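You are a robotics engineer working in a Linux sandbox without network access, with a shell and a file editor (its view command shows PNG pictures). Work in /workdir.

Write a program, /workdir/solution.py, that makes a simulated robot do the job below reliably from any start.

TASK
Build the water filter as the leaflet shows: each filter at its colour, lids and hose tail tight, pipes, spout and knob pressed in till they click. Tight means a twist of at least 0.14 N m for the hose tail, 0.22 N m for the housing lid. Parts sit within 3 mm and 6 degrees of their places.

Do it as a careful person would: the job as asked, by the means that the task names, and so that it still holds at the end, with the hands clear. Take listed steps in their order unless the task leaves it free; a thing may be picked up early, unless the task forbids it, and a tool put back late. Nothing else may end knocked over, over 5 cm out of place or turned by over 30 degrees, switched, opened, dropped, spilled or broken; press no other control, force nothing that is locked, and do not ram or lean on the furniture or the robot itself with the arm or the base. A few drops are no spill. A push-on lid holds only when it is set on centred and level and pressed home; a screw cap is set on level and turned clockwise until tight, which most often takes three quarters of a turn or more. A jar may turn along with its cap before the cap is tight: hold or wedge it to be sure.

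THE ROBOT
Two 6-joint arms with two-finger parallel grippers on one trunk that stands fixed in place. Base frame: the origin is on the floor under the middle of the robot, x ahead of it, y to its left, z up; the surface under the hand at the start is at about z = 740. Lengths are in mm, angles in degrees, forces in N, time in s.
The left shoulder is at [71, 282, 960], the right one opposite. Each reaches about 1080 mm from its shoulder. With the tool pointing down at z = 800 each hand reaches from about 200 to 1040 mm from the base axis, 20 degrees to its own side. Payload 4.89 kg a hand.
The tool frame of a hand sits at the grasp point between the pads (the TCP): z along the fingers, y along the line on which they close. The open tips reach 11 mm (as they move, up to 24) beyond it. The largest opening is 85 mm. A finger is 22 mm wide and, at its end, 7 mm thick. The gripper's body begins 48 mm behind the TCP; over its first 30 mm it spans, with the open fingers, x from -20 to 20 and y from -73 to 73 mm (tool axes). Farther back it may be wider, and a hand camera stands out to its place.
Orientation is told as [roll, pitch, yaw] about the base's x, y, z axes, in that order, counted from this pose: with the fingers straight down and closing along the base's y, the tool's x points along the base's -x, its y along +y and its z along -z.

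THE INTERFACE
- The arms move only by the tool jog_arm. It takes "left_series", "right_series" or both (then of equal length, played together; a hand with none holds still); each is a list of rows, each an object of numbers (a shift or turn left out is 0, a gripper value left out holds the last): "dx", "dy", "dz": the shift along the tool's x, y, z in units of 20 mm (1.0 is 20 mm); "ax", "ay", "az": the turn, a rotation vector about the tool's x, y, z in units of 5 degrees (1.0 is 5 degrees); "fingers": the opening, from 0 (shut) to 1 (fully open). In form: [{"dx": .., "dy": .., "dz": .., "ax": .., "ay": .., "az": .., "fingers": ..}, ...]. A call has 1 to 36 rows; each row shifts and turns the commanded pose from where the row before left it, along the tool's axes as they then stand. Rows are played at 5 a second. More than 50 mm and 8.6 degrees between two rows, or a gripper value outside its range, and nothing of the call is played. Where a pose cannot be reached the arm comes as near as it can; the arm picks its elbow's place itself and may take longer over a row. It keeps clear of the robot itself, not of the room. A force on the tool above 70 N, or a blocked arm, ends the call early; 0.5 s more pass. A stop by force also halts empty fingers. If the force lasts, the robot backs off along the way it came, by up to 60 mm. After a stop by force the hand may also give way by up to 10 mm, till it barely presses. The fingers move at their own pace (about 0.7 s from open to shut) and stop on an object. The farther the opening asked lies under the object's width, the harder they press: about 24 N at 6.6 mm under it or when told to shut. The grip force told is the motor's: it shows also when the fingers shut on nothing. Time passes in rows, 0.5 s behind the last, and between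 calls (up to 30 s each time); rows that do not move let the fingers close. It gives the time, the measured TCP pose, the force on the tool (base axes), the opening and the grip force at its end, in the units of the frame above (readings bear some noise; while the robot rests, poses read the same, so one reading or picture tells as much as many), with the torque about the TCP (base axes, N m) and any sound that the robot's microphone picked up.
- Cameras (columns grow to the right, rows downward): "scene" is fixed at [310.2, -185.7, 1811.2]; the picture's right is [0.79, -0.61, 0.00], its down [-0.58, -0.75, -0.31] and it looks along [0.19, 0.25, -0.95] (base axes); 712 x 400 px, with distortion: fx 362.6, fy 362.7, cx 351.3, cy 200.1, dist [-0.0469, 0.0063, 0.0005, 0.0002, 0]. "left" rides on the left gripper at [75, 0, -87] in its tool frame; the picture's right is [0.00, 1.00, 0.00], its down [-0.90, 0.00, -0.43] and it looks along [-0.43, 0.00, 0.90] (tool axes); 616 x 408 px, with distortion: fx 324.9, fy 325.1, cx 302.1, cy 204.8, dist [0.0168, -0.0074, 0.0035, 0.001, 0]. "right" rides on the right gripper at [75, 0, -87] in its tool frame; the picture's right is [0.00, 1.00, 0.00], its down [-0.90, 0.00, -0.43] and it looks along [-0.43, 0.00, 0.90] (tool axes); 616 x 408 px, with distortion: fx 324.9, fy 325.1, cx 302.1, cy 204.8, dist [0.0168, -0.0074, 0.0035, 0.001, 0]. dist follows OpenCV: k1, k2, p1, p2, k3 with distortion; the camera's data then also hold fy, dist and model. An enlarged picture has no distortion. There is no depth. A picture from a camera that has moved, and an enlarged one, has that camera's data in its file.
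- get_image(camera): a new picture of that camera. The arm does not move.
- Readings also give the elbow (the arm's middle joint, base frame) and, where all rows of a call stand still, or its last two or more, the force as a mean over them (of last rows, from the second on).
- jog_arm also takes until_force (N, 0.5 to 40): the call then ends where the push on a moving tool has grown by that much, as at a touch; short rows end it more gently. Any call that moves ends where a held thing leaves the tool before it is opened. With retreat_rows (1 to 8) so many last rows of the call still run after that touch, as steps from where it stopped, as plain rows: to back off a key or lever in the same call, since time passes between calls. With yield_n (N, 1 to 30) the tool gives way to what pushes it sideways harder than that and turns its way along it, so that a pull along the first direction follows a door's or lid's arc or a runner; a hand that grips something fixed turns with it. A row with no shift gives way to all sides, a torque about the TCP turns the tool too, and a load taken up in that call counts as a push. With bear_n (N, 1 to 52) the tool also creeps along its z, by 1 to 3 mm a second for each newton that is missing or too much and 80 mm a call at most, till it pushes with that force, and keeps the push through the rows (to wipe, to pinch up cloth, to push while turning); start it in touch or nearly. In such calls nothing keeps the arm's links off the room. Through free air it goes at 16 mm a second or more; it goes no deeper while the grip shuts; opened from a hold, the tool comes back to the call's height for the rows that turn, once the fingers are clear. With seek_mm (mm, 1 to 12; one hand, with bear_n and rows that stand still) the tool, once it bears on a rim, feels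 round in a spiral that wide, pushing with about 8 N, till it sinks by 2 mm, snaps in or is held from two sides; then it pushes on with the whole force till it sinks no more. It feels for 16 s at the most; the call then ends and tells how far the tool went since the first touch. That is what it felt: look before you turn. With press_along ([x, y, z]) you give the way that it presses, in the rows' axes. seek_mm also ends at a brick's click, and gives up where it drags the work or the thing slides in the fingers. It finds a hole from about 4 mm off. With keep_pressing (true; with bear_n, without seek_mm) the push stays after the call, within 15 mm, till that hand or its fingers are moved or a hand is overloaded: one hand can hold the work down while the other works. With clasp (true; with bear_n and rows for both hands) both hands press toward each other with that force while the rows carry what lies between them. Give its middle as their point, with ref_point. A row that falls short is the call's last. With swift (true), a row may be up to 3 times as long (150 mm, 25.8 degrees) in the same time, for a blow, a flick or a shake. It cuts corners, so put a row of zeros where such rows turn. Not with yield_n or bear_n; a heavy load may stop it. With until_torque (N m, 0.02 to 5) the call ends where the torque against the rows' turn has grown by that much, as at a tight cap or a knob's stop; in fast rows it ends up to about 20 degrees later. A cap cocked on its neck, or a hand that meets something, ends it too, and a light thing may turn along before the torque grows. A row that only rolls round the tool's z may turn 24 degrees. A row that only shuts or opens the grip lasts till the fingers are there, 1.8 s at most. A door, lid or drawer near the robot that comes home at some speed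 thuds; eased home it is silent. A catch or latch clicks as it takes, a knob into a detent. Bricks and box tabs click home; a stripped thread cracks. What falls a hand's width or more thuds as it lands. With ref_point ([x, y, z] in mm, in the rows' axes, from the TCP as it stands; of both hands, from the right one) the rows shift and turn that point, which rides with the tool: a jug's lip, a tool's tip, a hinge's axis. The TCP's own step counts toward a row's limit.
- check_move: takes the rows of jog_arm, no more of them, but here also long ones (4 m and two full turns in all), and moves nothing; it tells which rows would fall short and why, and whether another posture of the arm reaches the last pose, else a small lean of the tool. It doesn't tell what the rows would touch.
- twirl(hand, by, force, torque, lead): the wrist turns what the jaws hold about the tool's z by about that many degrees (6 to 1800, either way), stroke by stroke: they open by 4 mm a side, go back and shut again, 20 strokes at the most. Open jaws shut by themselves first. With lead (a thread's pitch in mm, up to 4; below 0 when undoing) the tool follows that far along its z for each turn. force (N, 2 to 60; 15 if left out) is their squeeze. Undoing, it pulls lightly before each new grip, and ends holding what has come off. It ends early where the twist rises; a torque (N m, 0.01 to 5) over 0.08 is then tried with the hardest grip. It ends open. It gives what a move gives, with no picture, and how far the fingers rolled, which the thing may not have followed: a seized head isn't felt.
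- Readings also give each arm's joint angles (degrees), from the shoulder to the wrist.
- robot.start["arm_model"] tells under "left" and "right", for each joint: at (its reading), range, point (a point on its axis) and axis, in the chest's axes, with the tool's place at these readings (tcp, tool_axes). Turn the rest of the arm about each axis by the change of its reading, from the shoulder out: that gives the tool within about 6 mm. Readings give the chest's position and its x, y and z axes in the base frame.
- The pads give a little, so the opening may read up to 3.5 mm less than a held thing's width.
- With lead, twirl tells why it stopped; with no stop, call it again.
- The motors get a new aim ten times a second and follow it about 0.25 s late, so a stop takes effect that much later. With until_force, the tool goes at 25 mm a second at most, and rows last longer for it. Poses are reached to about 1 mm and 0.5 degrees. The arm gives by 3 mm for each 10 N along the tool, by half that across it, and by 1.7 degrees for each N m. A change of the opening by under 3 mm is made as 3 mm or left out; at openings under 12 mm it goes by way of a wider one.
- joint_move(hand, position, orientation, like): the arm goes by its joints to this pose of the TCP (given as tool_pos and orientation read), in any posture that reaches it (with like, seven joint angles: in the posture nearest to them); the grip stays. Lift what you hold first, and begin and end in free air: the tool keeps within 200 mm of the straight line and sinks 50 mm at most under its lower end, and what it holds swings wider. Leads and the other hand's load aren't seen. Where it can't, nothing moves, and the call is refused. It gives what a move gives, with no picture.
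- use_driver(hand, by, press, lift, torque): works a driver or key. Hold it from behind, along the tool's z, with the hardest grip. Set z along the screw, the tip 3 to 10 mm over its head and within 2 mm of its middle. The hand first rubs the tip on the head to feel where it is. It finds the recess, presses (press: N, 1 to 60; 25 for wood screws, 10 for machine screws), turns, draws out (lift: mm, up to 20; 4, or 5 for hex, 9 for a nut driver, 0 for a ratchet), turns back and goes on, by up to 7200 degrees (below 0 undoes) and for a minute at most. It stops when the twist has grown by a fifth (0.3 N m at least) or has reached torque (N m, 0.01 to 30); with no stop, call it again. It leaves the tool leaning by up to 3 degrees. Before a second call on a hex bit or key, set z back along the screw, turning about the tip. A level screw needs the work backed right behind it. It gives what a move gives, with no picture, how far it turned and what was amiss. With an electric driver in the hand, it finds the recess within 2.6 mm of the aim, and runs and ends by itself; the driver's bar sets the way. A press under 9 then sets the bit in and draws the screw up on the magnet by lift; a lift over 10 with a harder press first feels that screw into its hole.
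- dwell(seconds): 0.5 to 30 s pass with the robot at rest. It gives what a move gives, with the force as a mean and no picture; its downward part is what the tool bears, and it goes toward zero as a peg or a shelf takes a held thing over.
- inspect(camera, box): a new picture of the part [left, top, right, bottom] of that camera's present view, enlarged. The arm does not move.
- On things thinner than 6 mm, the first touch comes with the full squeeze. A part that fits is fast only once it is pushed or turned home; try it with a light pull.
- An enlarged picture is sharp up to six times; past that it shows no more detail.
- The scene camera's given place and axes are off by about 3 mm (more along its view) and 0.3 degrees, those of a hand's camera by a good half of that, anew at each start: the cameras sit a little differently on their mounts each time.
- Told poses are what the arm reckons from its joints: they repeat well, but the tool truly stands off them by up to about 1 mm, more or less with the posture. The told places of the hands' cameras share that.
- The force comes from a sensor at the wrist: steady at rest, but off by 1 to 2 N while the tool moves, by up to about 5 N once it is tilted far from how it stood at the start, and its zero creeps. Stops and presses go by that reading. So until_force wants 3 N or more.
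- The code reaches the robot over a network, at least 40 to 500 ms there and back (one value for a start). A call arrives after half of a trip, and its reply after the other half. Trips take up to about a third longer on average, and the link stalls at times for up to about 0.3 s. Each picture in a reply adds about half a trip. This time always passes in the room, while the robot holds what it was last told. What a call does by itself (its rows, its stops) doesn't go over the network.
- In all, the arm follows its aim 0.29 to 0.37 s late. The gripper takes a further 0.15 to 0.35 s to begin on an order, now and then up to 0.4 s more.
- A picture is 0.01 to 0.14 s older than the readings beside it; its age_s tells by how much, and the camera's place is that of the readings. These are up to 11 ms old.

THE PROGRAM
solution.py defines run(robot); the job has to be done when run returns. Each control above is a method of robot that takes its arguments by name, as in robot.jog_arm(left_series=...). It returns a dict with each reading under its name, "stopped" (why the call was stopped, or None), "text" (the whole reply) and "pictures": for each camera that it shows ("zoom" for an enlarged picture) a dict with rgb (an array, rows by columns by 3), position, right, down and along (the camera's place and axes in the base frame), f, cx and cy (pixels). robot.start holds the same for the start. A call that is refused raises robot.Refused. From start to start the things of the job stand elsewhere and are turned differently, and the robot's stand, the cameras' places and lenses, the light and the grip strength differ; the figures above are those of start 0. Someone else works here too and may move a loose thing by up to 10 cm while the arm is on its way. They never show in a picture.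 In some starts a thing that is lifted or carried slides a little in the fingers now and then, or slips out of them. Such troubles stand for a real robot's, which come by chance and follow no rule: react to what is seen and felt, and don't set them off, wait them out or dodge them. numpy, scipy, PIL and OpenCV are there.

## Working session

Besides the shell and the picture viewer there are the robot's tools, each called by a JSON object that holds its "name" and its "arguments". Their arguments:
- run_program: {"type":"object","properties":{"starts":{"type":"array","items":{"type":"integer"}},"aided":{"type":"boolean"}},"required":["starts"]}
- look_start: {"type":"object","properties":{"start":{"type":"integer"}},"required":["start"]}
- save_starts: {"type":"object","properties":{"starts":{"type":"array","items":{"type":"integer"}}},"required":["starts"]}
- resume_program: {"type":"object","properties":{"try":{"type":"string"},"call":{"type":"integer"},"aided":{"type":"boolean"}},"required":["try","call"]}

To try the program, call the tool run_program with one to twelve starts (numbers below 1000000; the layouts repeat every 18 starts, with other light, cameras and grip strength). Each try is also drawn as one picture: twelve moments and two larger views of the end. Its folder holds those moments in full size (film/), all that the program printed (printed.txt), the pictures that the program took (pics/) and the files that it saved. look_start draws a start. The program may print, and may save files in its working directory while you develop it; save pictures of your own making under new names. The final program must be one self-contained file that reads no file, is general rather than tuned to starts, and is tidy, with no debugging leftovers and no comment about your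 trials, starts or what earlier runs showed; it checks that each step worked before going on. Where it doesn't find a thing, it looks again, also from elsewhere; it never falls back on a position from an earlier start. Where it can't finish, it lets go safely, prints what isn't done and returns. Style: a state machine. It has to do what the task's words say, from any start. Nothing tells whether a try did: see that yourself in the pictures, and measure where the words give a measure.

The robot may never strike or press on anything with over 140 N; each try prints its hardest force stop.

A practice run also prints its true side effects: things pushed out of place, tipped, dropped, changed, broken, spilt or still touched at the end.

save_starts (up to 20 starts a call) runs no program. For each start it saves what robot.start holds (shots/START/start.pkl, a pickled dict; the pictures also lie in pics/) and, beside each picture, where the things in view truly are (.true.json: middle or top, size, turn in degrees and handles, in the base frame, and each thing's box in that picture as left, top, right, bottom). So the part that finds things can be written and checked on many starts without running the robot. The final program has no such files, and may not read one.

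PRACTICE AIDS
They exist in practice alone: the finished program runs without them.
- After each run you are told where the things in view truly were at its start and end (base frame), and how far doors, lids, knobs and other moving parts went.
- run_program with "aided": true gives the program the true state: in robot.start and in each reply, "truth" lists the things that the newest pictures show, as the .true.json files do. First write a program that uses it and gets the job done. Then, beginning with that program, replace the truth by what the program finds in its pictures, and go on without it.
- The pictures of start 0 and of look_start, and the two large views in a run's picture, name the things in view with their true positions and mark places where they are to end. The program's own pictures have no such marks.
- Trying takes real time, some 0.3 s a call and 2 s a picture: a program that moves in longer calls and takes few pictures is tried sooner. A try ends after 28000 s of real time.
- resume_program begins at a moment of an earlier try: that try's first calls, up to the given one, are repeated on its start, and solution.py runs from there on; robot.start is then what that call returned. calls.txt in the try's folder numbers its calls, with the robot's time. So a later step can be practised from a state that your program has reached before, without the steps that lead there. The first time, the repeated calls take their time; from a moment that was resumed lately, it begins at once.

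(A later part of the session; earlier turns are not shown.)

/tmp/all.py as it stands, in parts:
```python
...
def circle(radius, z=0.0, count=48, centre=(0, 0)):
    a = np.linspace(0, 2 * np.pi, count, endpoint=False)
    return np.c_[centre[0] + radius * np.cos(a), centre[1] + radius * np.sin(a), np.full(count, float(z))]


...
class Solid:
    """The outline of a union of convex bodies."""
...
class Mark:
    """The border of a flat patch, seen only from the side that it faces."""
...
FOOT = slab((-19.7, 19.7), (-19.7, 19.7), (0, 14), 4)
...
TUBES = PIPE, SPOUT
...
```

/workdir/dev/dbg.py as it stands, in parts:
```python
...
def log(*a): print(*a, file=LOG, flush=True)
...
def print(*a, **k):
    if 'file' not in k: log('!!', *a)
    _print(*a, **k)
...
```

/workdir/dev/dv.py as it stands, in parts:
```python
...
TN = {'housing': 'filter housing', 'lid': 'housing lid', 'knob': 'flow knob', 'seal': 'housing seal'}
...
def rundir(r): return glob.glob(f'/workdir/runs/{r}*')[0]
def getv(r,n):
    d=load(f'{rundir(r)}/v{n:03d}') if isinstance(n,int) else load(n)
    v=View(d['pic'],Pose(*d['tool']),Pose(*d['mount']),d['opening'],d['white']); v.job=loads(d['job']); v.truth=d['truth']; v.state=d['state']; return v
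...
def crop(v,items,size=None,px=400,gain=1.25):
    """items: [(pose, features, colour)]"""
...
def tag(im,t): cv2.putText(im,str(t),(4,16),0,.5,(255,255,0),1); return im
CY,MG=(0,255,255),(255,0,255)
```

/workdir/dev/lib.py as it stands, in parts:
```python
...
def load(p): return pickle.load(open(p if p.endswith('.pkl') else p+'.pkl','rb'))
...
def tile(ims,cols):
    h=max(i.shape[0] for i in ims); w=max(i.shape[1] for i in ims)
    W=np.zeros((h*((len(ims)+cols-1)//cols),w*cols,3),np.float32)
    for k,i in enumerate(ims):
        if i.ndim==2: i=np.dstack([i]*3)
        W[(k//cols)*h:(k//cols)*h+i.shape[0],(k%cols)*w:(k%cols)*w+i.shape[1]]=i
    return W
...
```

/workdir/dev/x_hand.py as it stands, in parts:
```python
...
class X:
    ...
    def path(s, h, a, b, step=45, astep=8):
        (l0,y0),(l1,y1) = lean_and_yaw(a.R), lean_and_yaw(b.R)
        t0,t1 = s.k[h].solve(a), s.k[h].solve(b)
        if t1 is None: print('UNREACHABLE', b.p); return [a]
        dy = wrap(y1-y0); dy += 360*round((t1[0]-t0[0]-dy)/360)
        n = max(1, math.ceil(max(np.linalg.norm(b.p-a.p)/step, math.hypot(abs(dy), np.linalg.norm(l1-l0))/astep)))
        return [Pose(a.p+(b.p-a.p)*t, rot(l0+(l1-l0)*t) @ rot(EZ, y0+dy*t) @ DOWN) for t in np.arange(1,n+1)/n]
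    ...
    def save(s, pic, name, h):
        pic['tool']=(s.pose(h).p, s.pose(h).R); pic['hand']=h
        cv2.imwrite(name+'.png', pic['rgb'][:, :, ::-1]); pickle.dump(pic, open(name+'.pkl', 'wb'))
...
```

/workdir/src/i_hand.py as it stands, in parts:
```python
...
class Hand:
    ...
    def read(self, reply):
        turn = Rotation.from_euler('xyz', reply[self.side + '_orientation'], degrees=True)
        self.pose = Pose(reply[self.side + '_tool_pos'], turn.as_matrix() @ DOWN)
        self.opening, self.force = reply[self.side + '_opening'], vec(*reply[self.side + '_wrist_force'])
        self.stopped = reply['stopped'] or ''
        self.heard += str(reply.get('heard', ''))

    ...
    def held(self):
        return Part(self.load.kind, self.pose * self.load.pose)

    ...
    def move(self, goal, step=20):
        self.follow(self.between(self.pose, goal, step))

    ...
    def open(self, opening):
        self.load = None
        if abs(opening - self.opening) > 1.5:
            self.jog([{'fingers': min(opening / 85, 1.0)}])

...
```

```bash
cd /workdir; python - <<'E'
import glob,re,numpy as np
for d in sorted(glob.glob('runs/0[123]*')):
    try: L=open(d+'/log.txt').read().split('\n')
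    except: continue
    if int(d[5:8])<14: continue
    st=cur=None; first=None
    for l in L:
        m=re.match(r'\[(\d+)\] (\w+) (.*)',l)
        if m:
            st=m[2]; n=m[1]
            if st=='APPROACH': cur=m[3][:40]; first=None
        m=re.match(r'\s+gauge (\S+) vs nominal \[(.*?)\] \[(.*?)\] err \[(.*?)\] tilt (\S+)/(\S+)',l)
        if m:
            nom,r,e=(np.array(eval('['+m[k]+']')) for k in (2,3,4))
            tub=cur[:4] in('link','spou')
            true=nom[2]-e[2]
            if first is None: first=true
            if (abs(true-first)>2.5 or (not tub and np.linalg.norm(e)>4)): print(d[5:],n,st,cur,m[1],nom,r,'err',e,m[5],m[6])
        if 'slid in' in l or 'did not arrive' in l or 'does not go in' in l: print(d[5:],n,l)
E
```

```text
014_start216 60 CARRY hose tail right spin 180 lean 45 cost 11 0.8671783191355473 [ 1.1 -0.2 -5.1] [-0.  -3.7 -0. ] err [ 1.   4.5 -1. ] 86.6 90
014_start216 62 AIM hose tail right spin 180 lean 45 cost 11 0.8770491803278688 [ 1.9 -0.4 -4.8] [-0.1 -6.4 -0. ] err [-0.7  0.7 -4.5] 2.9 3
015_start201 138 AIM housing right spin 180 lean 45 cost 9.9  0.64 [ 7.3 -0.2 -1.2] [-0.1 -4.4 -0. ] err [-0.4 -1.   1.2] 4.2 4
015_start201 256 CARRY lid right spin 330 lean 0 cost 0.9 drop  0.92 [ 0.3 -0.2  1.3] [-0.5 -1.  -0. ] err [-118.1   -5.8   31. ] 1.0 0
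015_start201 258 AIM lid right spin 330 lean 0 cost 0.9 drop  0.85 [ 0.3 -0.2  1.3] [-0.6 -1.2 -0. ] err [ 69.6 334.  132.9] 0.4 0
015_start201 547 AIM link pipe right spin 0 lean -20 cost 15. 0.44 [ 2.5  0.3 -0.2] [ 0.1 -0.9 -0. ] err [ 11.6 -84.5   8.4] 0.6 1
015_start218 338 CARRY lid right spin 345 lean 0 cost 4.6 drop  0.77 [ 0.2 -0.1  1.5] [-0.  -0.6  0. ] err [-225.2 -390.3  -75.1] 18.2 0
015_start218 340 AIM lid right spin 345 lean 0 cost 4.6 drop  0.78 [ 0.1 -0.  -0.1] [-0.2 -1.1  0. ] err [  1.4 -86.2  28.6] 0.6 0
015_start218 419 AIM link pipe right spin 0 lean -20 cost 5.1 0.5 [14.1 -0.3  1. ] [-0.1 -5.4  0.2] err [ 6.  -0.2 -6.1] 1.8 4
015_start218 419 AIM link pipe right spin 0 lean -20 cost 5.1 0.52 [17.  -0.3  1.6] [-0.1 -6.5  0.2] err [ 7.1 -0.2 -6.5] 1.4 5
015_start218 439 AIM link pipe right spin 0 lean -20 cost 16. 0.37 [2.8 0.3 0.3] [ 0.1 -1.1 -0.1] err [ 13.8 -83.9   7.6] 0.1 1
015_start223 263 CARRY lid right spin 345 lean 0 cost 3.2 drop  0.89 [ 0.1 -0.1  0.3] [-0.1 -0.7  0. ] err [-95.  -57.2  30.1] 1.3 0
015_start223 265 AIM lid right spin 345 lean 0 cost 3.2 drop  0.87 [-0.  -0.   0.3] [-0.1 -0.6  0. ] err [ -2.  -84.2  29.6] 0.1 0
015_start223 339 AIM link pipe right spin 0 lean -20 cost 16. 0.42 [-0.3 -0.9 -0.9] [-0.3  0.2  0.3] err [  29.5 -147.7   84.9] 1.0 90
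017_start235 303 GRASP lid right spin 345 lean 0 cost 0.9 drop  0.82 [-0.2  0.1  0.4] [-0.1 -0.3 -0. ] err [-94.9  -9.8  29.9] 0.6 0
017_start235 309 AIM lid right spin 345 lean 0 cost 0.9 drop  0.87 [-0.2  0.1  0.3] [-0.2 -0.7 -0. ] err [ 83.7 360.4 133.2] 0.6 0
017_start237 270 GRASP lid right spin 330 lean 0 cost 0.9 drop  0.78 [-0.1  0.   1.1] [ 0.5  0.9 -0. ] err [-88.1 -12.3  31.4] 0.8 0
017_start237 276 AIM lid right spin 330 lean 0 cost 0.9 drop  0.86 [ 0.1 -0.1  0.4] [ 0.   0.1 -0. ] err [ 69.6 335.2 131.3] 1.0 0
017_start245 91 AIM housing left spin 345 lean 0 cost 0.0 dr 0.49 [-0.6 -0.1 -1.5] [-0.1  0.4  0. ] err [-0.5 -0.2  2.2] 0.4 0
017_start248 29 AIM drip cup right spin 45 lean 0 cost 0.1 d 0.49 [-0.   0.  -4.3] [-0.  0. -0.] err [-0.1  0.1 -0.7] 0.4 0
017_start248 29 AIM drip cup right spin 45 lean 0 cost 0.1 d 0.53 [ 0.   0.  -4.6] [-0.1  0.1 -0. ] err [-0.5 -0.1 -0.8] 0.4 0
017_start248 304 GRASP lid right spin 330 lean 0 cost 1.3 drop  0.87 [ 0.3 -0.2 -0.2] [-0.3 -0.6  0. ] err [-118.3  -43.5   31.1] 1.4 0
017_start248 310 AIM lid right spin 330 lean 0 cost 1.3 drop  0.84 [ 0.5 -0.2  5.7] [-0.2 -0.4  0. ] err [  1.2 -86.3  37. ] 0.2 0
017_start248 310 AIM lid right spin 330 lean 0 cost 1.3 drop  0.85 [ 0.5 -0.2  5.7] [-0.3 -0.4  0. ] err [  1.3 -86.3  30.4] 0.2 0
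019_start237 325 !! Trouble: the right hand did not arrive: it fell short.
021_start262 381 GRASP lid right spin 330 lean 0 cost 1.2 drop  0.87 [ 0.4 -0.2  0.3] [-0.4 -0.7 -0. ] err [-95.9 -44.4  30.6] 1.4 0
021_start262 387 AIM lid right spin 330 lean 0 cost 1.2 drop  0.82 [ 0.5 -0.2  0.3] [-0.5 -0.7 -0. ] err [  1.2 -85.2  30.6] 0.3 0
021_start275 313 GRASP lid right spin 345 lean 0 cost 2.9 drop  0.79 [-0.2  0.   0.2] [-0.3 -0.7 -0. ] err [-112.4  -11.6   30.7] 1.1 0
021_start275 319 AIM lid right spin 345 lean 0 cost 2.9 drop  0.81 [-0.1  0.   0.3] [-0.4 -1.  -0. ] err [  0.9 -85.7  30.4] 0.3 0
021_start279 268 AIM lid left spin 315 lean 0 cost 0.9 drop 0 0.72 [-0.1 -0.   0.4] [-1.3 -1.3 -0. ] err [ 69.5 335.2 132.1] 0.6 0
022_start279 370 AIM link pipe right spin 300 lean 30 cost 19 0.37 [ 1.3 -2.3 -0.3] [-0.2 -0.1 -0. ] err [ -4.8 -22.4  -7.4] 0.2 12
022_start279 414 AIM link pipe left spin 90 lean 45 cost 20.0 0.42 [-2.  -9.5  0.9] [-4.3  1.1  7.2] err [ 11.7  16.5 -12.6] 2.7 22
022_start279 414 AIM link pipe left spin 90 lean 45 cost 20.0 0.61 [ -4.  -14.2   2. ] [-6.3  2.3 11.5] err [ 14.9   9.9 -10.6] 2.3 19
022_start279 414 AIM link pipe left spin 90 lean 45 cost 20.0 0.57 [ -4.  -20.3   3.4] [-8.7  2.7 11.9] err [15.1  7.  -9. ] 2.3 17
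023_start279 445 HAND_OVER link pipe left spin 300 lean 75 cost 17. 0.8 [-3.7  5.7 -1.8] [3.8 2.3 1.7] err [-175.9   53.2   45.1] 25.1 0
023_start279 456 AIM link pipe left spin 300 lean 75 cost 17. 0.66 [-11.2  -0.3   2.7] [-0.2  4.   0. ] err [  -6.5 -128.6   74.3] 3.5 0
023_start279 456 AIM link pipe left spin 300 lean 75 cost 17. 0.42 [-21.9   0.7   2.1] [ 0.2  8.1 -0. ] err [  -6.  -126.3   69.7] 4.6 0
023_start279 456 AIM link pipe left spin 300 lean 75 cost 17. 0.93 [-20.6   0.3  -2.2] [ 0.1  7.4 -0. ] err [ 4.1  0.2 -6.6] 1.2 3
023_start279 471 AIM link pipe left spin 300 lean 75 cost 17. 0.91 [-22.4   0.2  -1.1] [ 0.1  8.1 -0. ] err [ 3.9  0.6 -5.6] 0.6 1
023_start279 481 AIM link pipe left spin 300 lean 75 cost 17. 0.98 [-24.    0.5  -0.1] [ 0.2  8.8 -0. ] err [ 3.8 -0.7 -5.7] 1.0 1
023_start279 486 !! Trouble: the link pipe does not go in.
023_start279 527 HAND_OVER link pipe right spin 90 lean 90 cost 13. 0.65 [ 0.   0.2 -0.4] [-0.3 -0.   0.2] err [-194.7  -56.7   90.8] 43.8 0
023_start279 538 AIM link pipe right spin 90 lean 90 cost 13. 0.96 [ 1.3  0.1 -1.6] [ 0.  -0.5  0. ] err [  -1.7 -127.9   68. ] 0.2 0
023_start279 653 !! Trouble: the right hand did not arrive: it fell short.
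025_start306 121 AIM housing left spin 315 lean 0 cost 2.0 dr 0.3 [-0.4  0.3  1.1] [ 0.2  0.3 -0. ] err [0.  0.3 4.2] 0.1 0
025_start306 267 AIM seal right spin 0 lean 0 cost 8.6 drop 2 0.97 [-0.6 -0.9 -2.8] [-12.1   1.3   0. ] err [ 0.  -0.1 -0.5] 13.0 14
025_start306 267 AIM seal right spin 0 lean 0 cost 8.6 drop 2 0.99 [-0.6 -0.9 -2.7] [-12.5   1.2  -0. ] err [-0.  -0.4 -0.9] 0.5 1
025_start306 337 GRASP lid right spin 345 lean 0 cost 3.2 drop  0.8 [ 0.3 -0.   1.6] [-0.2 -0.2 -0. ] err [-194.7  -91.7   30.9] 1.5 0
025_start306 343 AIM lid right spin 345 lean 0 cost 3.2 drop  0.83 [ 0.3 -0.   1.4] [-0.2 -0.1 -0. ] err [  0.3 -83.5  27.4] 0.5 0
025_start306 343 AIM lid right spin 345 lean 0 cost 3.2 drop  0.87 [ 0.4 -0.   1.4] [-0.3 -0.  -0. ] err [ -1.  -85.4  30.7] 0.4 0
025_start307 289 GRASP lid right spin 345 lean 0 cost 2.9 drop  0.69 [-0.8  0.2  0.9] [-0.  -0.2 -0. ] err [-96.1  -9.3  30.8] 0.3 0
025_start307 295 AIM lid right spin 345 lean 0 cost 2.9 drop  0.8 [-0.6  0.1  0.5] [-0.3 -0.8 -0. ] err [ 80.3 361.2 131.6] 0.8 0
025_start308 341 GRASP lid right spin 345 lean 0 cost 4.6 drop  0.8 [-0.3  0.1  0.3] [-0.  -0.2 -0. ] err [-225.8 -390.   -75.5] 17.5 0
025_start308 347 AIM lid right spin 345 lean 0 cost 4.6 drop  0.83 [-0.2  0.1  0.2] [ 0.  -0.2 -0. ] err [ -1.5 -84.5  31. ] 0.3 0
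025_start308 394 AIM link pipe right spin 0 lean -20 cost 15. 0.96 [-1.   1.5  1.4] [ 0.6  0.  -0. ] err [  -0.5 -126.1   68.6] 0.4 0
025_start309 248 GRASP lid right spin 330 lean 0 cost 0.9 drop  0.76 [-1.1  0.6  1.4] [ 0.3  0.5 -0. ] err [-118.2   -5.3   31.6] 0.5 0
025_start309 254 AIM lid right spin 330 lean 0 cost 0.9 drop  0.83 [-0.9  0.5  0.7] [-0.1 -0.2  0. ] err [ 70.8 334.7 134.4] 1.0 0
025_start310 87 GRASP housing left spin 345 lean 0 cost 2.0 dr 0.61 [-1.1 -0.2  1.8] [-0.1  0.7  0. ] err [-1.2 -0.4  4. ] 0.4 0
025_start310 93 AIM housing left spin 345 lean 0 cost 2.0 dr 0.46 [-1.2 -0.3  2. ] [-0.2  0.8  0. ] err [-1.7 -0.7  4. ] 0.3 1
025_start312 270 GRASP lid right spin 345 lean 0 cost 2.9 drop  0.86 [ 1.  -0.3  1.5] [-0.3 -1.4 -0. ] err [-76.6 -40.4  30.7] 1.4 0
025_start312 276 AIM lid right spin 345 lean 0 cost 2.9 drop  0.83 [ 1.  -0.3  1.4] [-0.3 -1.3 -0. ] err [ -2.7 -84.   31.9] 0.3 0
025_start312 276 AIM lid right spin 345 lean 0 cost 2.9 drop  0.82 [ 0.9 -0.3  1.5] [-0.3 -1.4 -0. ] err [  0.3 -85.1  30.2] 0.2 0
025_start313 54 GRASP hose tail right spin 0 lean -45 cost 11. 0.15 [-0.2  0.  -0.3] [ 0.  -0.1  0. ] err [-7.9 -3.9 32.4] 89.9 111
025_start313 299 GRASP lid right spin 345 lean 0 cost 3.2 drop  0.85 [-0.1  0.1  0.3] [-0.1 -0.3  0. ] err [-95.8 -57.3  29.8] 1.5 0
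025_start313 305 AIM lid right spin 345 lean 0 cost 3.2 drop  0.86 [-0.1  0.1  0.2] [-0.1 -0.2  0. ] err [ -0.4 -83.9  28.9] 0.4 0
025_start314 265 GRASP lid right spin 345 lean 0 cost 2.9 drop  0.81 [ 0.8 -0.2  0.9] [-0.3 -1.2  0. ] err [-121.3    4.8   30.8] 1.0 0
025_start314 271 AIM lid right spin 345 lean 0 cost 2.9 drop  0.85 [ 0.9 -0.2  0.7] [-0.3 -1.3  0. ] err [ -1.1 -84.6  29.8] 0.4 0
025_start317 333 GRASP lid right spin 345 lean 0 cost 1.3 drop  0.81 [ 1.5 -0.4  1.2] [-0.2 -0.7  0. ] err [-174.2 -408.3  -72.5] 1.2 0
025_start317 339 AIM lid right spin 345 lean 0 cost 1.3 drop  0.83 [ 1.6 -0.3  1. ] [-0.3 -0.7  0. ] err [ -0.2 -85.5  28.6] 0.2 0
025_start319 250 GRASP lid right spin 345 lean 0 cost 0.9 drop  0.94 [-0.2  0.1  1.1] [-0.3 -1.  -0. ] err [-95.2  67.5  32.8] 1.0 16
025_start319 256 AIM lid right spin 345 lean 0 cost 0.9 drop  0.8 [-0.3  0.2  1.1] [-0.4 -1.2 -0. ] err [ 64.2 321.6 133.4] 0.3 0
025_start320 95 AIM housing left spin 315 lean 0 cost 2.0 dr 0.38 [-0.8  0.7  0.5] [ 0.5  0.5 -0. ] err [-0.1  0.2  5.7] 0.1 1
025_start320 101 AIM housing left spin 315 lean 0 cost 2.0 dr 0.38 [-0.8  0.7  0.5] [ 0.5  0.5 -0. ] err [ 0.7 -0.1  4.1] 0.1 2
025_start322 87 GRASP hose tail left spin 285 lean 70 cost 8.7 0.73 [-0.1  0.4  0. ] [-0.2 -0.  -0. ] err [ 4.  -0.2 -0.8] 107.4 110
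025_start322 372 GRASP lid right spin 330 lean 0 cost 4.7 drop  0.77 [ 0.7 -0.4  0.5] [-0.4 -0.6  0. ] err [-111.9   12.8   30.1] 16.8 19
025_start322 378 AIM lid right spin 330 lean 0 cost 4.7 drop  0.84 [ 0.7 -0.3  0.3] [-0.2 -0.3  0. ] err [  1.  -83.5  27.6] 0.6 0
025_start322 378 AIM lid right spin 330 lean 0 cost 4.7 drop  0.85 [ 0.6 -0.2  0.3] [-0.2 -0.3  0. ] err [ -0.5 -85.4  29.9] 0.2 0
025_start322 454 AIM link pipe right spin 0 lean -20 cost 14. 1.0 [1.  0.  2.2] [-0.  -0.6 -0. ] err [  -0.6 -127.7   69.5] 0.2 0
026_start324 323 GRASP lid right spin 345 lean 0 cost 1.3 drop  0.89 [ 0.6 -0.1  1.2] [-0.1  0.1 -0. ] err [-140.6  -22.5   30.6] 1.4 0
026_start324 329 AIM lid right spin 345 lean 0 cost 1.3 drop  0.9 [ 0.7 -0.1  1.1] [-0.1  0.1  0. ] err [ -0.8 -84.4  29.8] 0.2 0
026_start324 427 HAND_OVER link pipe right spin 300 lean 105 cost 1 0.61 [ 0.8 -1.4 -0.1] [ 0.3  0.3 -1.2] err [-210.7  -71.9   72.6] 59.0 0
026_start324 427 HAND_OVER link pipe right spin 300 lean 105 cost 1 0.76 [-1.1 -0.1 -1.4] [-0.  -0.   0.2] err [-210.   -72.5   71.9] 58.9 0
026_start324 440 AIM link pipe right spin 300 lean 105 cost 1 0.93 [-1.6 -0.4 -3.1] [-0.1  0.2  0.2] err [  -1.7 -127.9   68.5] 0.2 0
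026_start325 333 GRASP lid right spin 345 lean 0 cost 2.9 drop  0.77 [ 0.  -0.   1.4] [-0.2 -0.8 -0. ] err [-95.4 -10.2  30.1] 0.8 0
026_start325 339 AIM lid right spin 345 lean 0 cost 2.9 drop  0.83 [-0.1  0.   1.3] [-0.4 -1.2 -0. ] err [ 81.5 360.3 132.6] 0.5 0
026_start326 89 GRASP hose tail right spin 225 lean -110 cost  0.78 [-3.6 -3.9  1.9] [-0.1 -0.   0. ] err [-1.7  3.2 -8.8] 110.6 103
026_start326 95 AIM hose tail right spin 225 lean -110 cost  0.88 [-3.2 -3.7  1.5] [-0.2 -0.   0. ] err [ 3.8  3.1 -6.2] 90.3 83
026_start326 202 !! Trouble: the left hand did not arrive: it fell short.
026_start326 214 !! Trouble: the left hand did not arrive: it fell short.
026_start326 215 !! Trouble: the left hand did not arrive: it fell short.
026_start326 216 !! Trouble: the left hand did not arrive: it fell short.
026_start326 217 !! Trouble: the left hand did not arrive: it fell short.
026_start326 218 !! Trouble: the left hand did not arrive: it fell short.
026_start326 219 !! Trouble: the left hand did not arrive: it fell short.
026_start326 220 !! Trouble: the left hand did not arrive: it fell short.
026_start326 221 !! Trouble: the left hand did not arrive: it fell short.
026_start326 222 !! Trouble: the left hand did not arrive: it fell short.
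026_start326 223 !! Trouble: the left hand did not arrive: it fell short.
026_start326 224 !! Trouble: the left hand did not arrive: it fell short.
026_start326 225 !! Trouble: the left hand did not arrive: it fell short.
026_start326 226 !! Trouble: the left hand did not arrive: it fell short.
026_start326 227 !! Trouble: the left hand did not arrive: it fell short.
026_start326 228 !! Trouble: the left hand did not arrive: it fell short.
026_start326 229 !! Trouble: the left hand did not arrive: it fell short.
026_start326 230 !! Trouble: the left hand did not arrive: it fell short.
026_start326 231 !! Trouble: the left hand did not arrive: it fell short.
026_start326 232 !! Trouble: the left hand did not arrive: it fell short.
026_start326 233 !! Trouble: the left hand did not arrive: it fell short.
026_start327 144 AIM housing left spin 0 lean -55 cost 11.0 d 0.22 [ 0.   0.  -0.8] [0.  0.1 0. ] err [ 0.4 -0.2  2.1] 0.1 1
026_start327 319 GRASP lid right spin 330 lean 0 cost 0.9 drop  0.76 [-0.4  0.2  0.9] [0.5 0.9 0. ] err [-117.4   -5.1   31.2] 0.8 0
026_start327 325 AIM lid right spin 330 lean 0 cost 0.9 drop  0.74 [-0.4  0.2  0.5] [ 0.6  0.9 -0. ] err [ 70.4 334.2 133.9] 0.2 0
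026_start327 396 !! Trouble: the lid does not go in.
026_start327 454 !! Trouble: the lid does not go in.
026_start327 456 AIM lid right spin 15 lean 0 cost 1.6 drop 0 0.93 [-0.6 -0.2  2.5] [ 0.   1.1 -0. ] err [ 0.4 -0.1 -0.2] 2.0 0
026_start329 490 HAND_OVER link pipe right spin 90 lean 90 cost 14. 0.8 [ 0.3 -0.3 -0.7] [-0.5 -0.2 -0.1] err [ 2.   0.  -1.4] 44.7 45
026_start329 490 HAND_OVER link pipe right spin 90 lean 90 cost 14. 0.77 [-0.4 -0.1 -0.2] [-0.   0.3 -0.1] err [ 2.3 -0.3 -1.4] 44.8 45
026_start329 503 AIM link pipe right spin 90 lean 90 cost 14. 0.98 [-0.7 -0.1 -1.1] [-0.   0.4 -0.1] err [  -2.1 -128.3   67.5] 0.3 0
026_start329 503 AIM link pipe right spin 90 lean 90 cost 14. 0.98 [-0.7 -0.1 -1.1] [-0.   0.4 -0.1] err [  -0.9 -126.9   69.9] 0.3 0
026_start331 166 GRASP housing left spin 330 lean 0 cost 0.0 dr 0.28 [-0.5  0.3 -0. ] [0.2 0.4 0. ] err [-0.9 -0.8 12.5] 0.4 1
026_start331 172 AIM housing left spin 330 lean 0 cost 0.0 dr 0.28 [-0.5  0.3 -0. ] [0.2 0.4 0. ] err [-0.5 -0.7 12.6] 0.2 2
026_start331 178 AIM housing left spin 330 lean 0 cost 0.0 dr 0.37 [-0.5  0.3 -0. ] [0.2 0.4 0. ] err [-0.8  0.  10.6] 0.6 1
026_start331 178 AIM housing left spin 330 lean 0 cost 0.0 dr 0.42 [-1.6  1.2 -2.2] [0.8 1.2 0. ] err [-1.1  0.4  9.6] 1.0 1
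026_start331 186 AIM housing left spin 330 lean 0 cost 0.0 dr 0.43 [-4.   2.7 -3.6] [ 1.9  2.9 -0. ] err [-0.7 -0.2  7.3] 2.2 2
026_start331 186 AIM housing left spin 330 lean 0 cost 0.0 dr 0.45 [-4.   2.9 -4.8] [ 2.   2.9 -0. ] err [-1.4  0.4  5.1] 0.1 1
026_start331 194 AIM housing left spin 330 lean 0 cost 0.0 dr 0.47 [-1.4  1.6 -5.1] [ 1.1  1.2 -0. ] err [-0.9  0.4  4. ] 2.1 2
026_start331 194 AIM housing left spin 330 lean 0 cost 0.0 dr 0.54 [-1.4  1.6 -8.6] [ 1.1  1.1 -0. ] err [-1.3 -0.1  1.2] 0.2 1
026_start331 194 AIM housing left spin 330 lean 0 cost 0.0 dr 0.53 [-0.5  1.  -8.9] [ 0.7  0.6 -0. ] err [-0.3 -0.   0.7] 0.5 1
026_start331 194 !! Trouble: the housing does not go in.
026_start331 200 AIM housing left spin 330 lean 0 cost 0.0 dr 0.53 [-0.5  0.9 -8.8] [ 0.6  0.5 -0. ] err [-0.2 -0.2  0.5] 0.3 1
026_start331 232 GRASP housing right spin 30 lean 0 cost 0.0 dr 0.36 [ 0.3  0.2 -0.1] [ 0.  -0.1 -0. ] err [-1.  -1.3 13.7] 0.1 0
026_start331 238 AIM housing right spin 30 lean 0 cost 0.0 dr 0.26 [ 0.3  0.2 -0.1] [ 0.  -0.1 -0. ] err [-0.9 -1.2 14.1] 0.2 1
026_start331 244 AIM housing right spin 30 lean 0 cost 0.0 dr 0.26 [ 0.3  0.2 -0.1] [ 0.  -0.1 -0. ] err [-0.9 -0.7 13.4] 0.3 0
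026_start331 250 AIM housing right spin 30 lean 0 cost 0.0 dr 0.24 [ 0.3  0.2 -0.1] [ 0.  -0.1 -0. ] err [-0.5 -0.9 12.4] 0.5 1
026_start331 256 AIM housing right spin 30 lean 0 cost 0.0 dr 0.28 [ 0.3  0.2 -0.1] [ 0.  -0.1 -0. ] err [-1.2 -0.6 12.4] 0.1 0
026_start331 256 !! Trouble: the housing does not go in.
026_start331 258 AIM housing right spin 30 lean 0 cost 0.0 dr 0.34 [ 0.3  0.2 -0.1] [ 0.  -0.1 -0. ] err [-1.  -1.1 13.1] 0.1 0
026_start331 290 GRASP housing left spin 330 lean 0 cost 0.1 dr 0.23 [-1.   0.6 -0.9] [ 0.1  0.2 -0. ] err [-1.6 -0.6 12.2] 0.2 2
026_start331 296 AIM housing left spin 330 lean 0 cost 0.1 dr 0.25 [-1.   0.6 -0.9] [ 0.1  0.2 -0. ] err [-1.  -1.2 12.9] 0.4 2
026_start331 296 AIM housing left spin 330 lean 0 cost 0.1 dr 0.22 [-1.   0.6 -0.9] [ 0.1  0.2 -0. ] err [-1.8 -1.1 12.1] 0.6 2
026_start331 296 AIM housing left spin 330 lean 0 cost 0.1 dr 0.19 [-1.   0.6 -0.9] [ 0.1  0.2 -0. ] err [-2.5  0.  13.1] 0.4 2
026_start331 307 AIM housing left spin 330 lean 0 cost 0.1 dr 0.18 [-1.   0.6 -0.9] [ 0.1  0.2 -0. ] err [-1.2 -0.8  4.6] 0.3 4
026_start331 313 AIM housing left spin 330 lean 0 cost 0.1 dr 0.1 [-1.   0.6 -0.9] [ 0.1  0.2 -0. ] err [-2.7 -0.5  4.1] 0.2 5
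026_start331 319 AIM housing left spin 330 lean 0 cost 0.1 dr 0.32 [-1.   0.6 -0.9] [ 0.1  0.2 -0. ] err [-3.1 -0.7  4.2] 0.1 5
026_start331 319 !! Trouble: the housing does not go in.
026_start331 321 AIM housing left spin 330 lean 0 cost 0.1 dr 0.15 [-1.   0.6 -0.9] [ 0.1  0.2 -0. ] err [-2.6 -0.4  4.1] 0.1 5
026_start331 360 !! Trouble: the left hand did not arrive: it fell short.
026_start331 361 !! Trouble: the left hand did not arrive: it fell short.
026_start331 561 GRASP lid left spin 300 lean 0 cost 1.3 drop 0 0.91 [-0.1  0.1  0.3] [-0.2 -0.2  0. ] err [-95.  -57.7  31.2] 1.4 0
026_start331 567 AIM lid left spin 300 lean 0 cost 1.3 drop 0 0.88 [-0.1  0.   0.3] [-0.3 -0.3  0. ] err [-95.5 -58.7  30.8] 1.2 0
026_start331 598 GRASP lid right spin 345 lean 0 cost 1.3 drop  0.85 [ 0.9 -0.2  0.3] [-0.2 -0.8  0. ] err [-96.2 -57.4  30. ] 1.4 0
026_start331 604 AIM lid right spin 345 lean 0 cost 1.3 drop  0.81 [ 1.  -0.2  0.1] [-0.2 -0.7  0. ] err [ -1.7 -85.6  32.8] 0.2 0
026_start333 341 AIM lid left spin 315 lean 0 cost 0.9 drop 0 0.74 [ 0.3 -0.3 -0.3] [-0.9 -0.9 -0. ] err [ 69.1 334.8 132.7] 0.2 0
026_start333 473 HAND_OVER link pipe right spin 90 lean 105 cost 13 0.77 [ 0.   4.3 -1.1] [ 1.5 -0.1 -0.9] err [1.7 0.6 0.2] 60.8 60
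026_start333 473 HAND_OVER link pipe right spin 90 lean 105 cost 13 0.79 [-1.2 -2.6 -0. ] [-1.   0.4  0.4] err [ 1.4  0.5 -0.7] 59.8 60
026_start333 486 AIM link pipe right spin 90 lean 105 cost 13 0.93 [-1.3 -2.7 -2.3] [-1.   0.4  0.4] err [  -0.2 -127.    67.4] 0.4 0
026_start334 246 AIM housing right spin 315 lean 0 cost 0.1 d 0.41 [-2.1  2.4  1. ] [1.6 1.5 0. ] err [-0.2 -0.5  4.7] 1.4 1
026_start334 420 GRASP lid right spin 330 lean 0 cost 1.3 drop  0.9 [ 0.2 -0.1  1.5] [-0.1 -0.3  0. ] err [-94.7 -44.9  30.9] 0.7 0
026_start334 426 AIM lid right spin 330 lean 0 cost 1.3 drop  0.82 [ 0.2 -0.1  1.2] [-0.3 -0.6 -0. ] err [  0.7 -85.3  28.8] 0.3 0
026_start334 508 HAND_OVER link pipe left spin 300 lean 75 cost 16. 0.73 [-0.4  1.1 -2.3] [1.  0.5 0.8] err [ 1.1  0.3 -2.7] 28.3 29
026_start334 508 HAND_OVER link pipe left spin 300 lean 75 cost 16. 0.72 [ 1.7 -1.3 -0.1] [-0.5 -0.2  0.6] err [ 1.8  0.2 -2.8] 28.6 29
026_start334 521 AIM link pipe left spin 300 lean 75 cost 16. 0.91 [ 1.8 -1.4 -0.4] [-0.6 -0.2  0.6] err [ 1.3  0.5 -3.6] 0.1 0
026_start339 351 !! Trouble: the left hand did not arrive: it fell short.
026_start339 442 !! Trouble: the left hand did not arrive: it fell short.
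026_start339 514 !! Trouble: the left hand did not arrive: it fell short.
026_start340 321 GRASP lid right spin 330 lean 0 cost 2.8 drop  0.79 [ 0.5 -0.2  0.4] [-0.8 -1.3 -0. ] err [-111.6   13.4   28.1] 17.5 19
026_start340 357 GRASP lid left spin 315 lean 0 cost 0.9 drop 0 0.52 [ 0.2 -0.3  1.4] [-0.2 -0.1 -0. ] err [-81.2  26.7  34.3] 0.2 0
026_start340 363 AIM lid left spin 315 lean 0 cost 0.9 drop 0 0.52 [ 0.2 -0.3  1.4] [-0.2 -0.1 -0. ] err [ 52.8 359.7 133.3] 0.1 0
026_start341 271 GRASP lid right spin 345 lean 0 cost 2.9 drop  0.81 [ 0.2 -0.   1.8] [-0.4 -1.3 -0. ] err [-82.8 -15.8  30.5] 1.1 0
026_start341 277 AIM lid right spin 345 lean 0 cost 2.9 drop  0.91 [0.1 0.  2. ] [-0.5 -1.6 -0. ] err [ -3.  -83.9  29.5] 0.5 0
027_start343 378 GRASP lid right spin 345 lean 0 cost 0.9 drop  0.74 [ 0.4 -0.1 -0. ] [-0.3 -1.1  0. ] err [-96.   -9.3  30.7] 1.0 0
027_start343 384 AIM lid right spin 345 lean 0 cost 0.9 drop  0.81 [ 0.5 -0.1  0. ] [-0.4 -1.4  0. ] err [ 79.6 360.9 133.4] 0.3 0
027_start344 344 GRASP lid right spin 345 lean 0 cost 5.0 drop  0.92 [-1.2  0.4 -0.1] [ 0.1  0.6 -0. ] err [-154.3  -39.9   27.5] 18.1 0
027_start344 350 AIM lid right spin 345 lean 0 cost 5.0 drop  0.84 [-1.4  0.5 -0.1] [ 0.1  0.9 -0. ] err [  2.3 -86.1  29.8] 0.4 0
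027_start344 462 AIM link pipe right spin 285 lean 105 cost 1 0.78 [-3.1 -0.  -1.8] [ 0.1  0.9 -2.1] err [-0.7 -2.8 -3.5] 0.4 3
027_start344 462 AIM link pipe right spin 285 lean 105 cost 1 0.77 [-3.6  0.2 -1.9] [ 0.2  1.1 -2.1] err [-0.8 -3.1 -3.5] 0.7 3
027_start344 471 AIM link pipe right spin 285 lean 105 cost 1 0.51 [-4.   0.3 -0.9] [ 0.2  1.3 -2.1] err [-0.1 -2.2 -3.2] 0.2 2
027_start344 478 AIM link pipe right spin 285 lean 105 cost 1 0.73 [-2.9  2.8  0.1] [ 1.1  0.9 -2.1] err [-0.6 -0.4 -3.2] 1.1 2
027_start344 478 AIM link pipe right spin 285 lean 105 cost 1 0.82 [-4.1  3.9  0.1] [ 1.5  1.4 -2.1] err [-0.  -0.  -3.9] 0.6 1
027_start345 202 GRASP carbon filter right spin 45 lean 0 cost  0.15 [-0.4 -0.4 -0.4] [-0.  0.  0.] err [-7.2  1.7 29.2] 0.1 0
027_start345 339 GRASP lid right spin 330 lean 0 cost 0.9 drop  0.77 [-1.1  0.6  1. ] [ 0.4  0.7 -0. ] err [-117.1   -5.8   30.4] 1.1 0
027_start345 376 GRASP lid left spin 315 lean 0 cost 0.9 drop 0 0.83 [ 0.2 -0.2  0.8] [-0. -0. -0.] err [-107.   208.3   29.7] 0.1 0
027_start345 382 AIM lid left spin 315 lean 0 cost 0.9 drop 0 0.9 [ 0.3 -0.2  0.5] [-0.7 -0.6 -0. ] err [ 70.3 335.3 132.2] 0.9 0
027_start345 418 AIM lid right spin 15 lean 0 cost 4.8 drop 0 0.89 [-0.4 -0.1 -1.7] [-0.1  0.2 -0. ] err [-1.3 -0.1  1.9] 0.3 2
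027_start346 326 AIM lid left spin 315 lean 0 cost 0.9 drop 0 0.79 [ 0.3 -0.4  0.1] [-1.1 -1.   0. ] err [ 68.9 334.6 133.9] 0.5 0
027_start346 502 HAND_OVER link pipe left spin 270 lean 90 cost 13. 0.8 [-1.1 -1.5  0.7] [-0.6  0.1  0.5] err [ 1.8 -0.5 -3.9] 45.4 45
027_start346 515 AIM link pipe left spin 270 lean 90 cost 13. 0.96 [-1.  -1.5  0.8] [-0.6  0.   0.5] err [-0.6  0.6 -3.3] 0.5 0
027_start346 515 AIM link pipe left spin 270 lean 90 cost 13. 0.93 [-1.1 -1.6  0.8] [-0.6  0.1  0.5] err [-1.4  0.2 -3.1] 0.1 0
027_start350 332 GRASP lid right spin 345 lean 0 cost 3.2 drop  0.82 [ 0.2 -0.1  0.4] [-0.1 -0.4  0. ] err [-120.7    4.7   30.2] 1.1 0
027_start350 338 AIM lid right spin 345 lean 0 cost 3.2 drop  0.84 [ 0.3 -0.1  0.3] [-0.  -0.4  0. ] err [  0.3 -84.4  30.6] 0.2 0
027_start350 446 HAND_OVER link pipe left spin 300 lean 75 cost 23. 0.81 [-3.3  5.4 -1.9] [3.  1.7 2.3] err [ 0.9 -0.5 -2.7] 25.6 26
027_start350 446 HAND_OVER link pipe left spin 300 lean 75 cost 23. 0.74 [-1.6 -2.1  0.1] [-0.8  0.6  0.6] err [ 0.  -1.3 -2.6] 25.8 26
027_start350 459 AIM link pipe left spin 300 lean 75 cost 23. 1.0 [ 0.4 -1.8 -0.1] [-0.7 -0.2  0.6] err [-0.6  0.1 -2.8] 1.2 1
027_start350 459 AIM link pipe left spin 300 lean 75 cost 23. 0.96 [ 0.5 -1.7 -0.1] [-0.7 -0.2  0.6] err [-0.4  0.3 -3.1] 0.2 0
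027_start351 154 AIM housing left spin 0 lean -55 cost 11.3 d 0.3 [-0.6  0.  -0.6] [0.  0.2 0. ] err [-0.5 -0.5  5.8] 0.3 4
027_start351 185 AIM sediment filter left spin 0 lean 0 cost  0.7 [-0.9 -0.3 -0.5] [-0.2  0.9 -0. ] err [-1.1  0.4 10. ] 2.0 2
027_start351 185 AIM sediment filter left spin 0 lean 0 cost  0.68 [-0.2 -0.4 -2.8] [-0.2  0.4 -0. ] err [-1.2 -0.1  8.3] 0.9 1
027_start351 376 GRASP lid left spin 315 lean 0 cost 0.9 drop 0 0.8 [ 0.1 -0.1 -0. ] [-0.8 -0.8 -0. ] err [-130.9   71.2   33.6] 1.3 16
027_start351 382 AIM lid left spin 315 lean 0 cost 0.9 drop 0 0.76 [ 0.1 -0.2  0. ] [-1.  -0.9 -0. ] err [ 68.1 334.6 134.7] 0.6 0
027_start351 511 HAND_OVER link pipe right spin 300 lean 90 cost 13 0.67 [ 3.1 -5.4  0. ] [-1.2 -0.6 -0.3] err [-202.7   80.2   86.9] 45.8 0
027_start351 511 HAND_OVER link pipe right spin 300 lean 90 cost 13 0.77 [-0.6 -0.9 -0.1] [-0.3 -0.  -0.9] err [-202.9   80.2   86.6] 45.9 0
027_start351 524 AIM link pipe right spin 300 lean 90 cost 13 0.78 [-2.7  1.8 -2. ] [ 0.7  0.7 -0.9] err [  -1.1 -127.3   70.6] 1.0 0
027_start355 258 AIM carbon filter right spin 180 lean 45 cos 1.0 [-1.6 -0.1  1.3] [0.1 1.  0. ] err [ 0.6  0.2 -2.9] 0.2 1
027_start355 397 GRASP lid right spin 345 lean 0 cost 2.9 drop  0.79 [-0.  -0.   1.7] [-0.2 -0.8 -0. ] err [-94.3  67.5  31.9] 0.6 16
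027_start355 403 AIM lid right spin 345 lean 0 cost 2.9 drop  0.77 [ 0.1 -0.   1.5] [-0.5 -1.5 -0. ] err [ 61.  324.9 132.2] 0.8 0
027_start356 355 GRASP lid right spin 330 lean 0 cost 0.9 drop  0.76 [-0.3  0.2  1.8] [0.1 0.1 0. ] err [-117.3  -43.6   31.1] 0.2 0
027_start356 361 AIM lid right spin 330 lean 0 cost 0.9 drop  0.79 [-0.3  0.2  0.8] [-0.1 -0.3  0. ] err [ 70.6 335.1 132.3] 0.5 0
027_start358 60 AIM hose tail right spin 180 lean 45 cost 11 0.92 [ 1.   0.  -1.8] [ 0.  -0.5 -0. ] err [-0.4 -0.   3.7] 0.2 1
030_start401 106 !! Trouble: the right hand did not arrive: it fell short.
030_start401 107 !! Trouble: the right hand did not arrive: it fell short.
030_start401 158 AIM housing left spin 315 lean 0 cost 0.0 dr 0.41 [-2.5  2.  -0.9] [1.2 1.6 0. ] err [-0.9  1.1  4.5] 2.0 0
030_start403 135 AIM sediment filter left spin 0 lean 0 cost  0.92 [ 0.2  0.4 -5.1] [ 0.3 -0.2  0. ] err [-0.2 -0.2 -0.9] 0.5 1
030_start403 135 AIM sediment filter left spin 0 lean 0 cost  0.91 [ 0.1  0.5 -5.2] [ 0.4 -0.2  0. ] err [ 0.3 -0.4 -0.5] 0.3 1
```

```bash
cd /workdir; cat > dev/w5.py <<'E'
exec(open('/workdir/dev/dv.py').read())
import re
# all in-hand views of parts that are not tubes, with the true offset
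out=[]
for d in sorted(glob.glob('/workdir/runs/0[123]*')):
    if int(d[14:17])<17 or not os.path.exists(d+'/log.txt'): continue
    st=last=None
    for l in open(d+'/log.txt'):
        m=re.match(r'\[\d+\] (\w+)',l)
        if m: st=m[1]
        m=re.match(r'  (\d+) get_image',l)
        if m: last=int(m[1])
        if l.startswith('    gauge') and st in('GRASP','AIM','CARRY'):
            try: v=getv(None,f'{d}/v{last:03d}.pkl')
            except Exception: continue
            h=v.job.hand
            if not h.load or h.load.kind in TUBES: continue
            k=h.load.kind; tt=[t for t in v.truth or [] if t['name']==TN.get(k.name,k.name)]
            if not tt: continue
            t=min(tt,key=lambda t:np.linalg.norm(h.held.middle-t['centre']))
            if np.linalg.norm(h.held.middle-t['centre'])>26: continue
            out.append(dict(f=f'{d}/v{last:03d}.pkl',kind=k.name,st=st,centre=np.array(t['centre']),tilt=t['tilt'],off=h.held.middle-t['centre'],lean=v.job.move.lean))
pickle.dump(out,open('/workdir/dev/held.pkl','wb'))
import collections; print(collections.Counter(o['kind'] for o in out))
big=[o for o in out if o['off'][2]>6]; print([(o['f'][14:],o['kind'][:4],o['off'].round().tolist()) for o in big])
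ims=[]
hs=[o for o in out if o['kind']=='housing' and o['lean']==0]
for o in [b for b in big if b['kind']=='housing'][::4][:4]+hs[::len(hs)//8][:8]:
    v=getv(None,o['f']); p=v.job.hand.held.pose
    ims.append(tag(crop(v,[(p,[Mark(None,circle(23.7,104),step=4)]+[Solid('blue', FOOT, step=5)],CY)],size=300,px=320),f"{o['st']} {o['off'][2]:.0f}"))
save(tile(ims,4))
E
timeout 570 python dev/w5.py
```

```text
Counter({'housing': 427, 'seal': 244, 'hose tail': 199, 'lid': 194, 'mineral filter': 106, 'knob': 105, 'drip cup': 103, 'sediment filter': 101, 'carbon filter': 84})
[('025_start306/v268.pkl', 'seal', [-0.0, 0.0, 7.0]), ('026_start331/v171.pkl', 'hous', [-1.0, -1.0, 13.0]), ('026_start331/v173.pkl', 'hous', [-1.0, -1.0, 13.0]), ('026_start331/v179.pkl', 'hous', [-1.0, 0.0, 11.0]), ('026_start331/v181.pkl', 'hous', [-1.0, 0.0, 12.0]), ('026_start331/v187.pkl', 'hous', [0.0, -1.0, 9.0]), ('026_start331/v189.pkl', 'hous', [-1.0, 0.0, 6.0]), ('026_start331/v237.pkl', 'hous', [-1.0, -1.0, 14.0]), ('026_start331/v239.pkl', 'hous', [-1.0, -1.0, 14.0]), ('026_start331/v245.pkl', 'hous', [-1.0, -1.0, 13.0]), ('026_start331/v251.pkl', 'hous', [-1.0, -1.0, 12.0]), ('026_start331/v257.pkl', 'hous', [-1.0, -1.0, 12.0]), ('026_start331/v259.pkl', 'hous', [-1.0, -1.0, 13.0]), ('026_start331/v295.pkl', 'hous', [-2.0, -1.0, 12.0]), ('026_start331/v297.pkl', 'hous', [-1.0, -1.0, 13.0]), ('026_start331/v299.pkl', 'hous', [-2.0, -1.0, 12.0]), ('026_start331/v301.pkl', 'hous', [-2.0, 0.0, 13.0]), ('027_start351/v186.pkl', 'sedi', [0.0, 0.0, 10.0]), ('027_start351/v188.pkl', 'sedi', [-1.0, -0.0, 11.0])]
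```

View /workdir/dev/v.png

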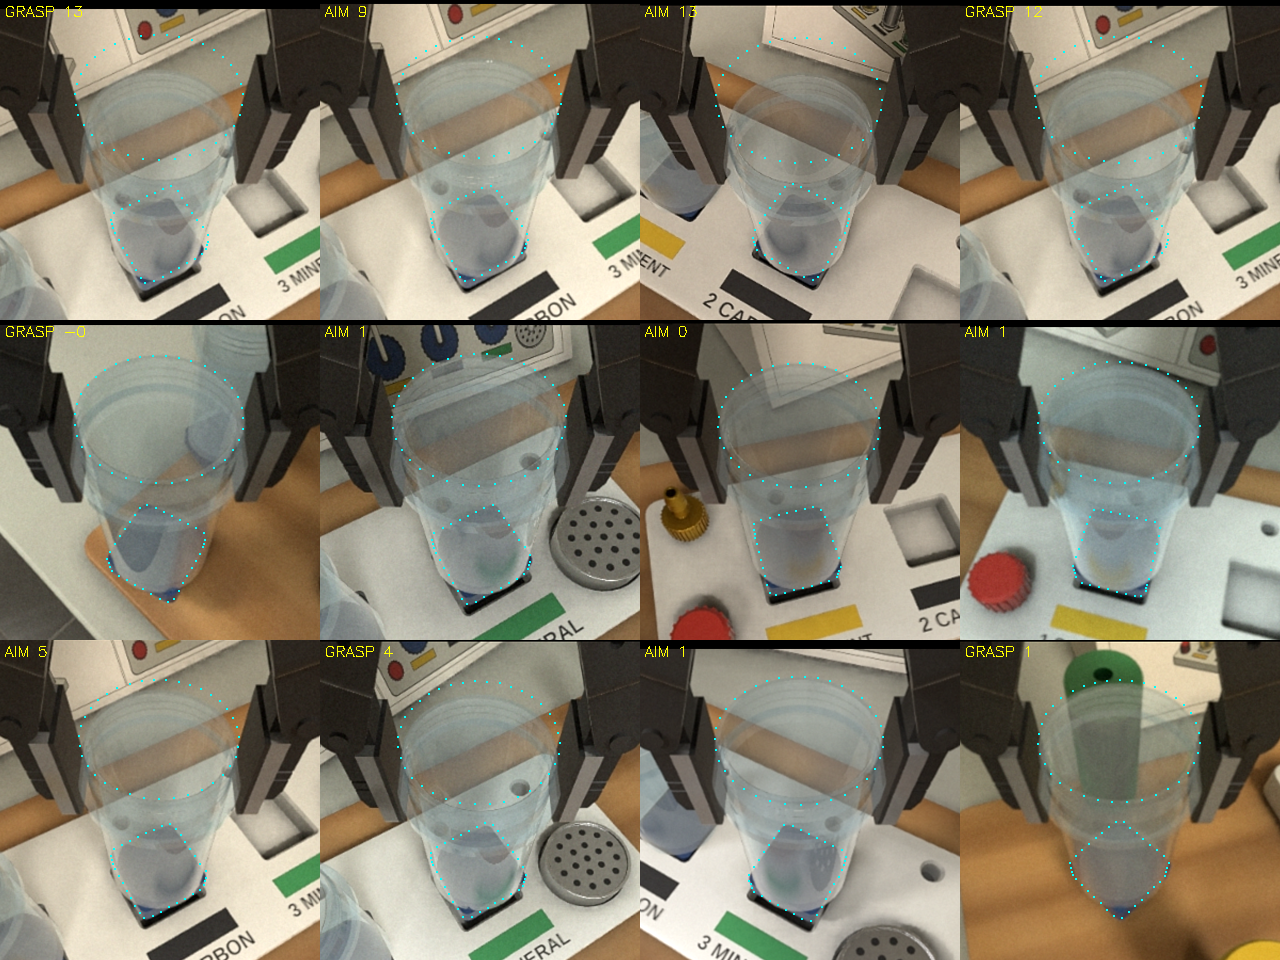

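```bash
cd /workdir; cat > /tmp/v.py <<'E'
exec(open('/workdir/dev/dv.py').read())
def pics(run):
    d=rundir(run); calls=[int(l.split()[0]) for l in open(d+'/calls.txt') if 'get_image' in l]
    fs=[f for f in sorted(glob.glob(d+'/pics/*.png')) if not os.path.basename(f).startswith('000')]
    return dict(zip(calls,fs)),len(calls),len(fs)
ims=[]
for run,ns in (('029_start401',(167,169,175,181)),('029_start404',(91,93,99,105)),('029_start405',(152,154,161,166))):
    p,a,b=pics(run); print(a,b,[k for k in p if ns[0]-12<k<ns[-1]+3])
    for n in ns:
        n=min(p,key=lambda k:abs(k-n))
        im=cv2.imread(p[n])[::-1,::-1,::-1][0:330,150:480].astype(np.float32); ims.append(tag(np.ascontiguousarray(im*1.2),f'{run[-3:]} {n}'))
save(tile(ims,4))
E
python /tmp/v.py
```

```text
112 112 [160, 162, 167, 169, 175, 181]
114 114 [82, 86, 91, 93, 99, 105]
113 113 [143, 147, 152, 154, 161, 166]
```

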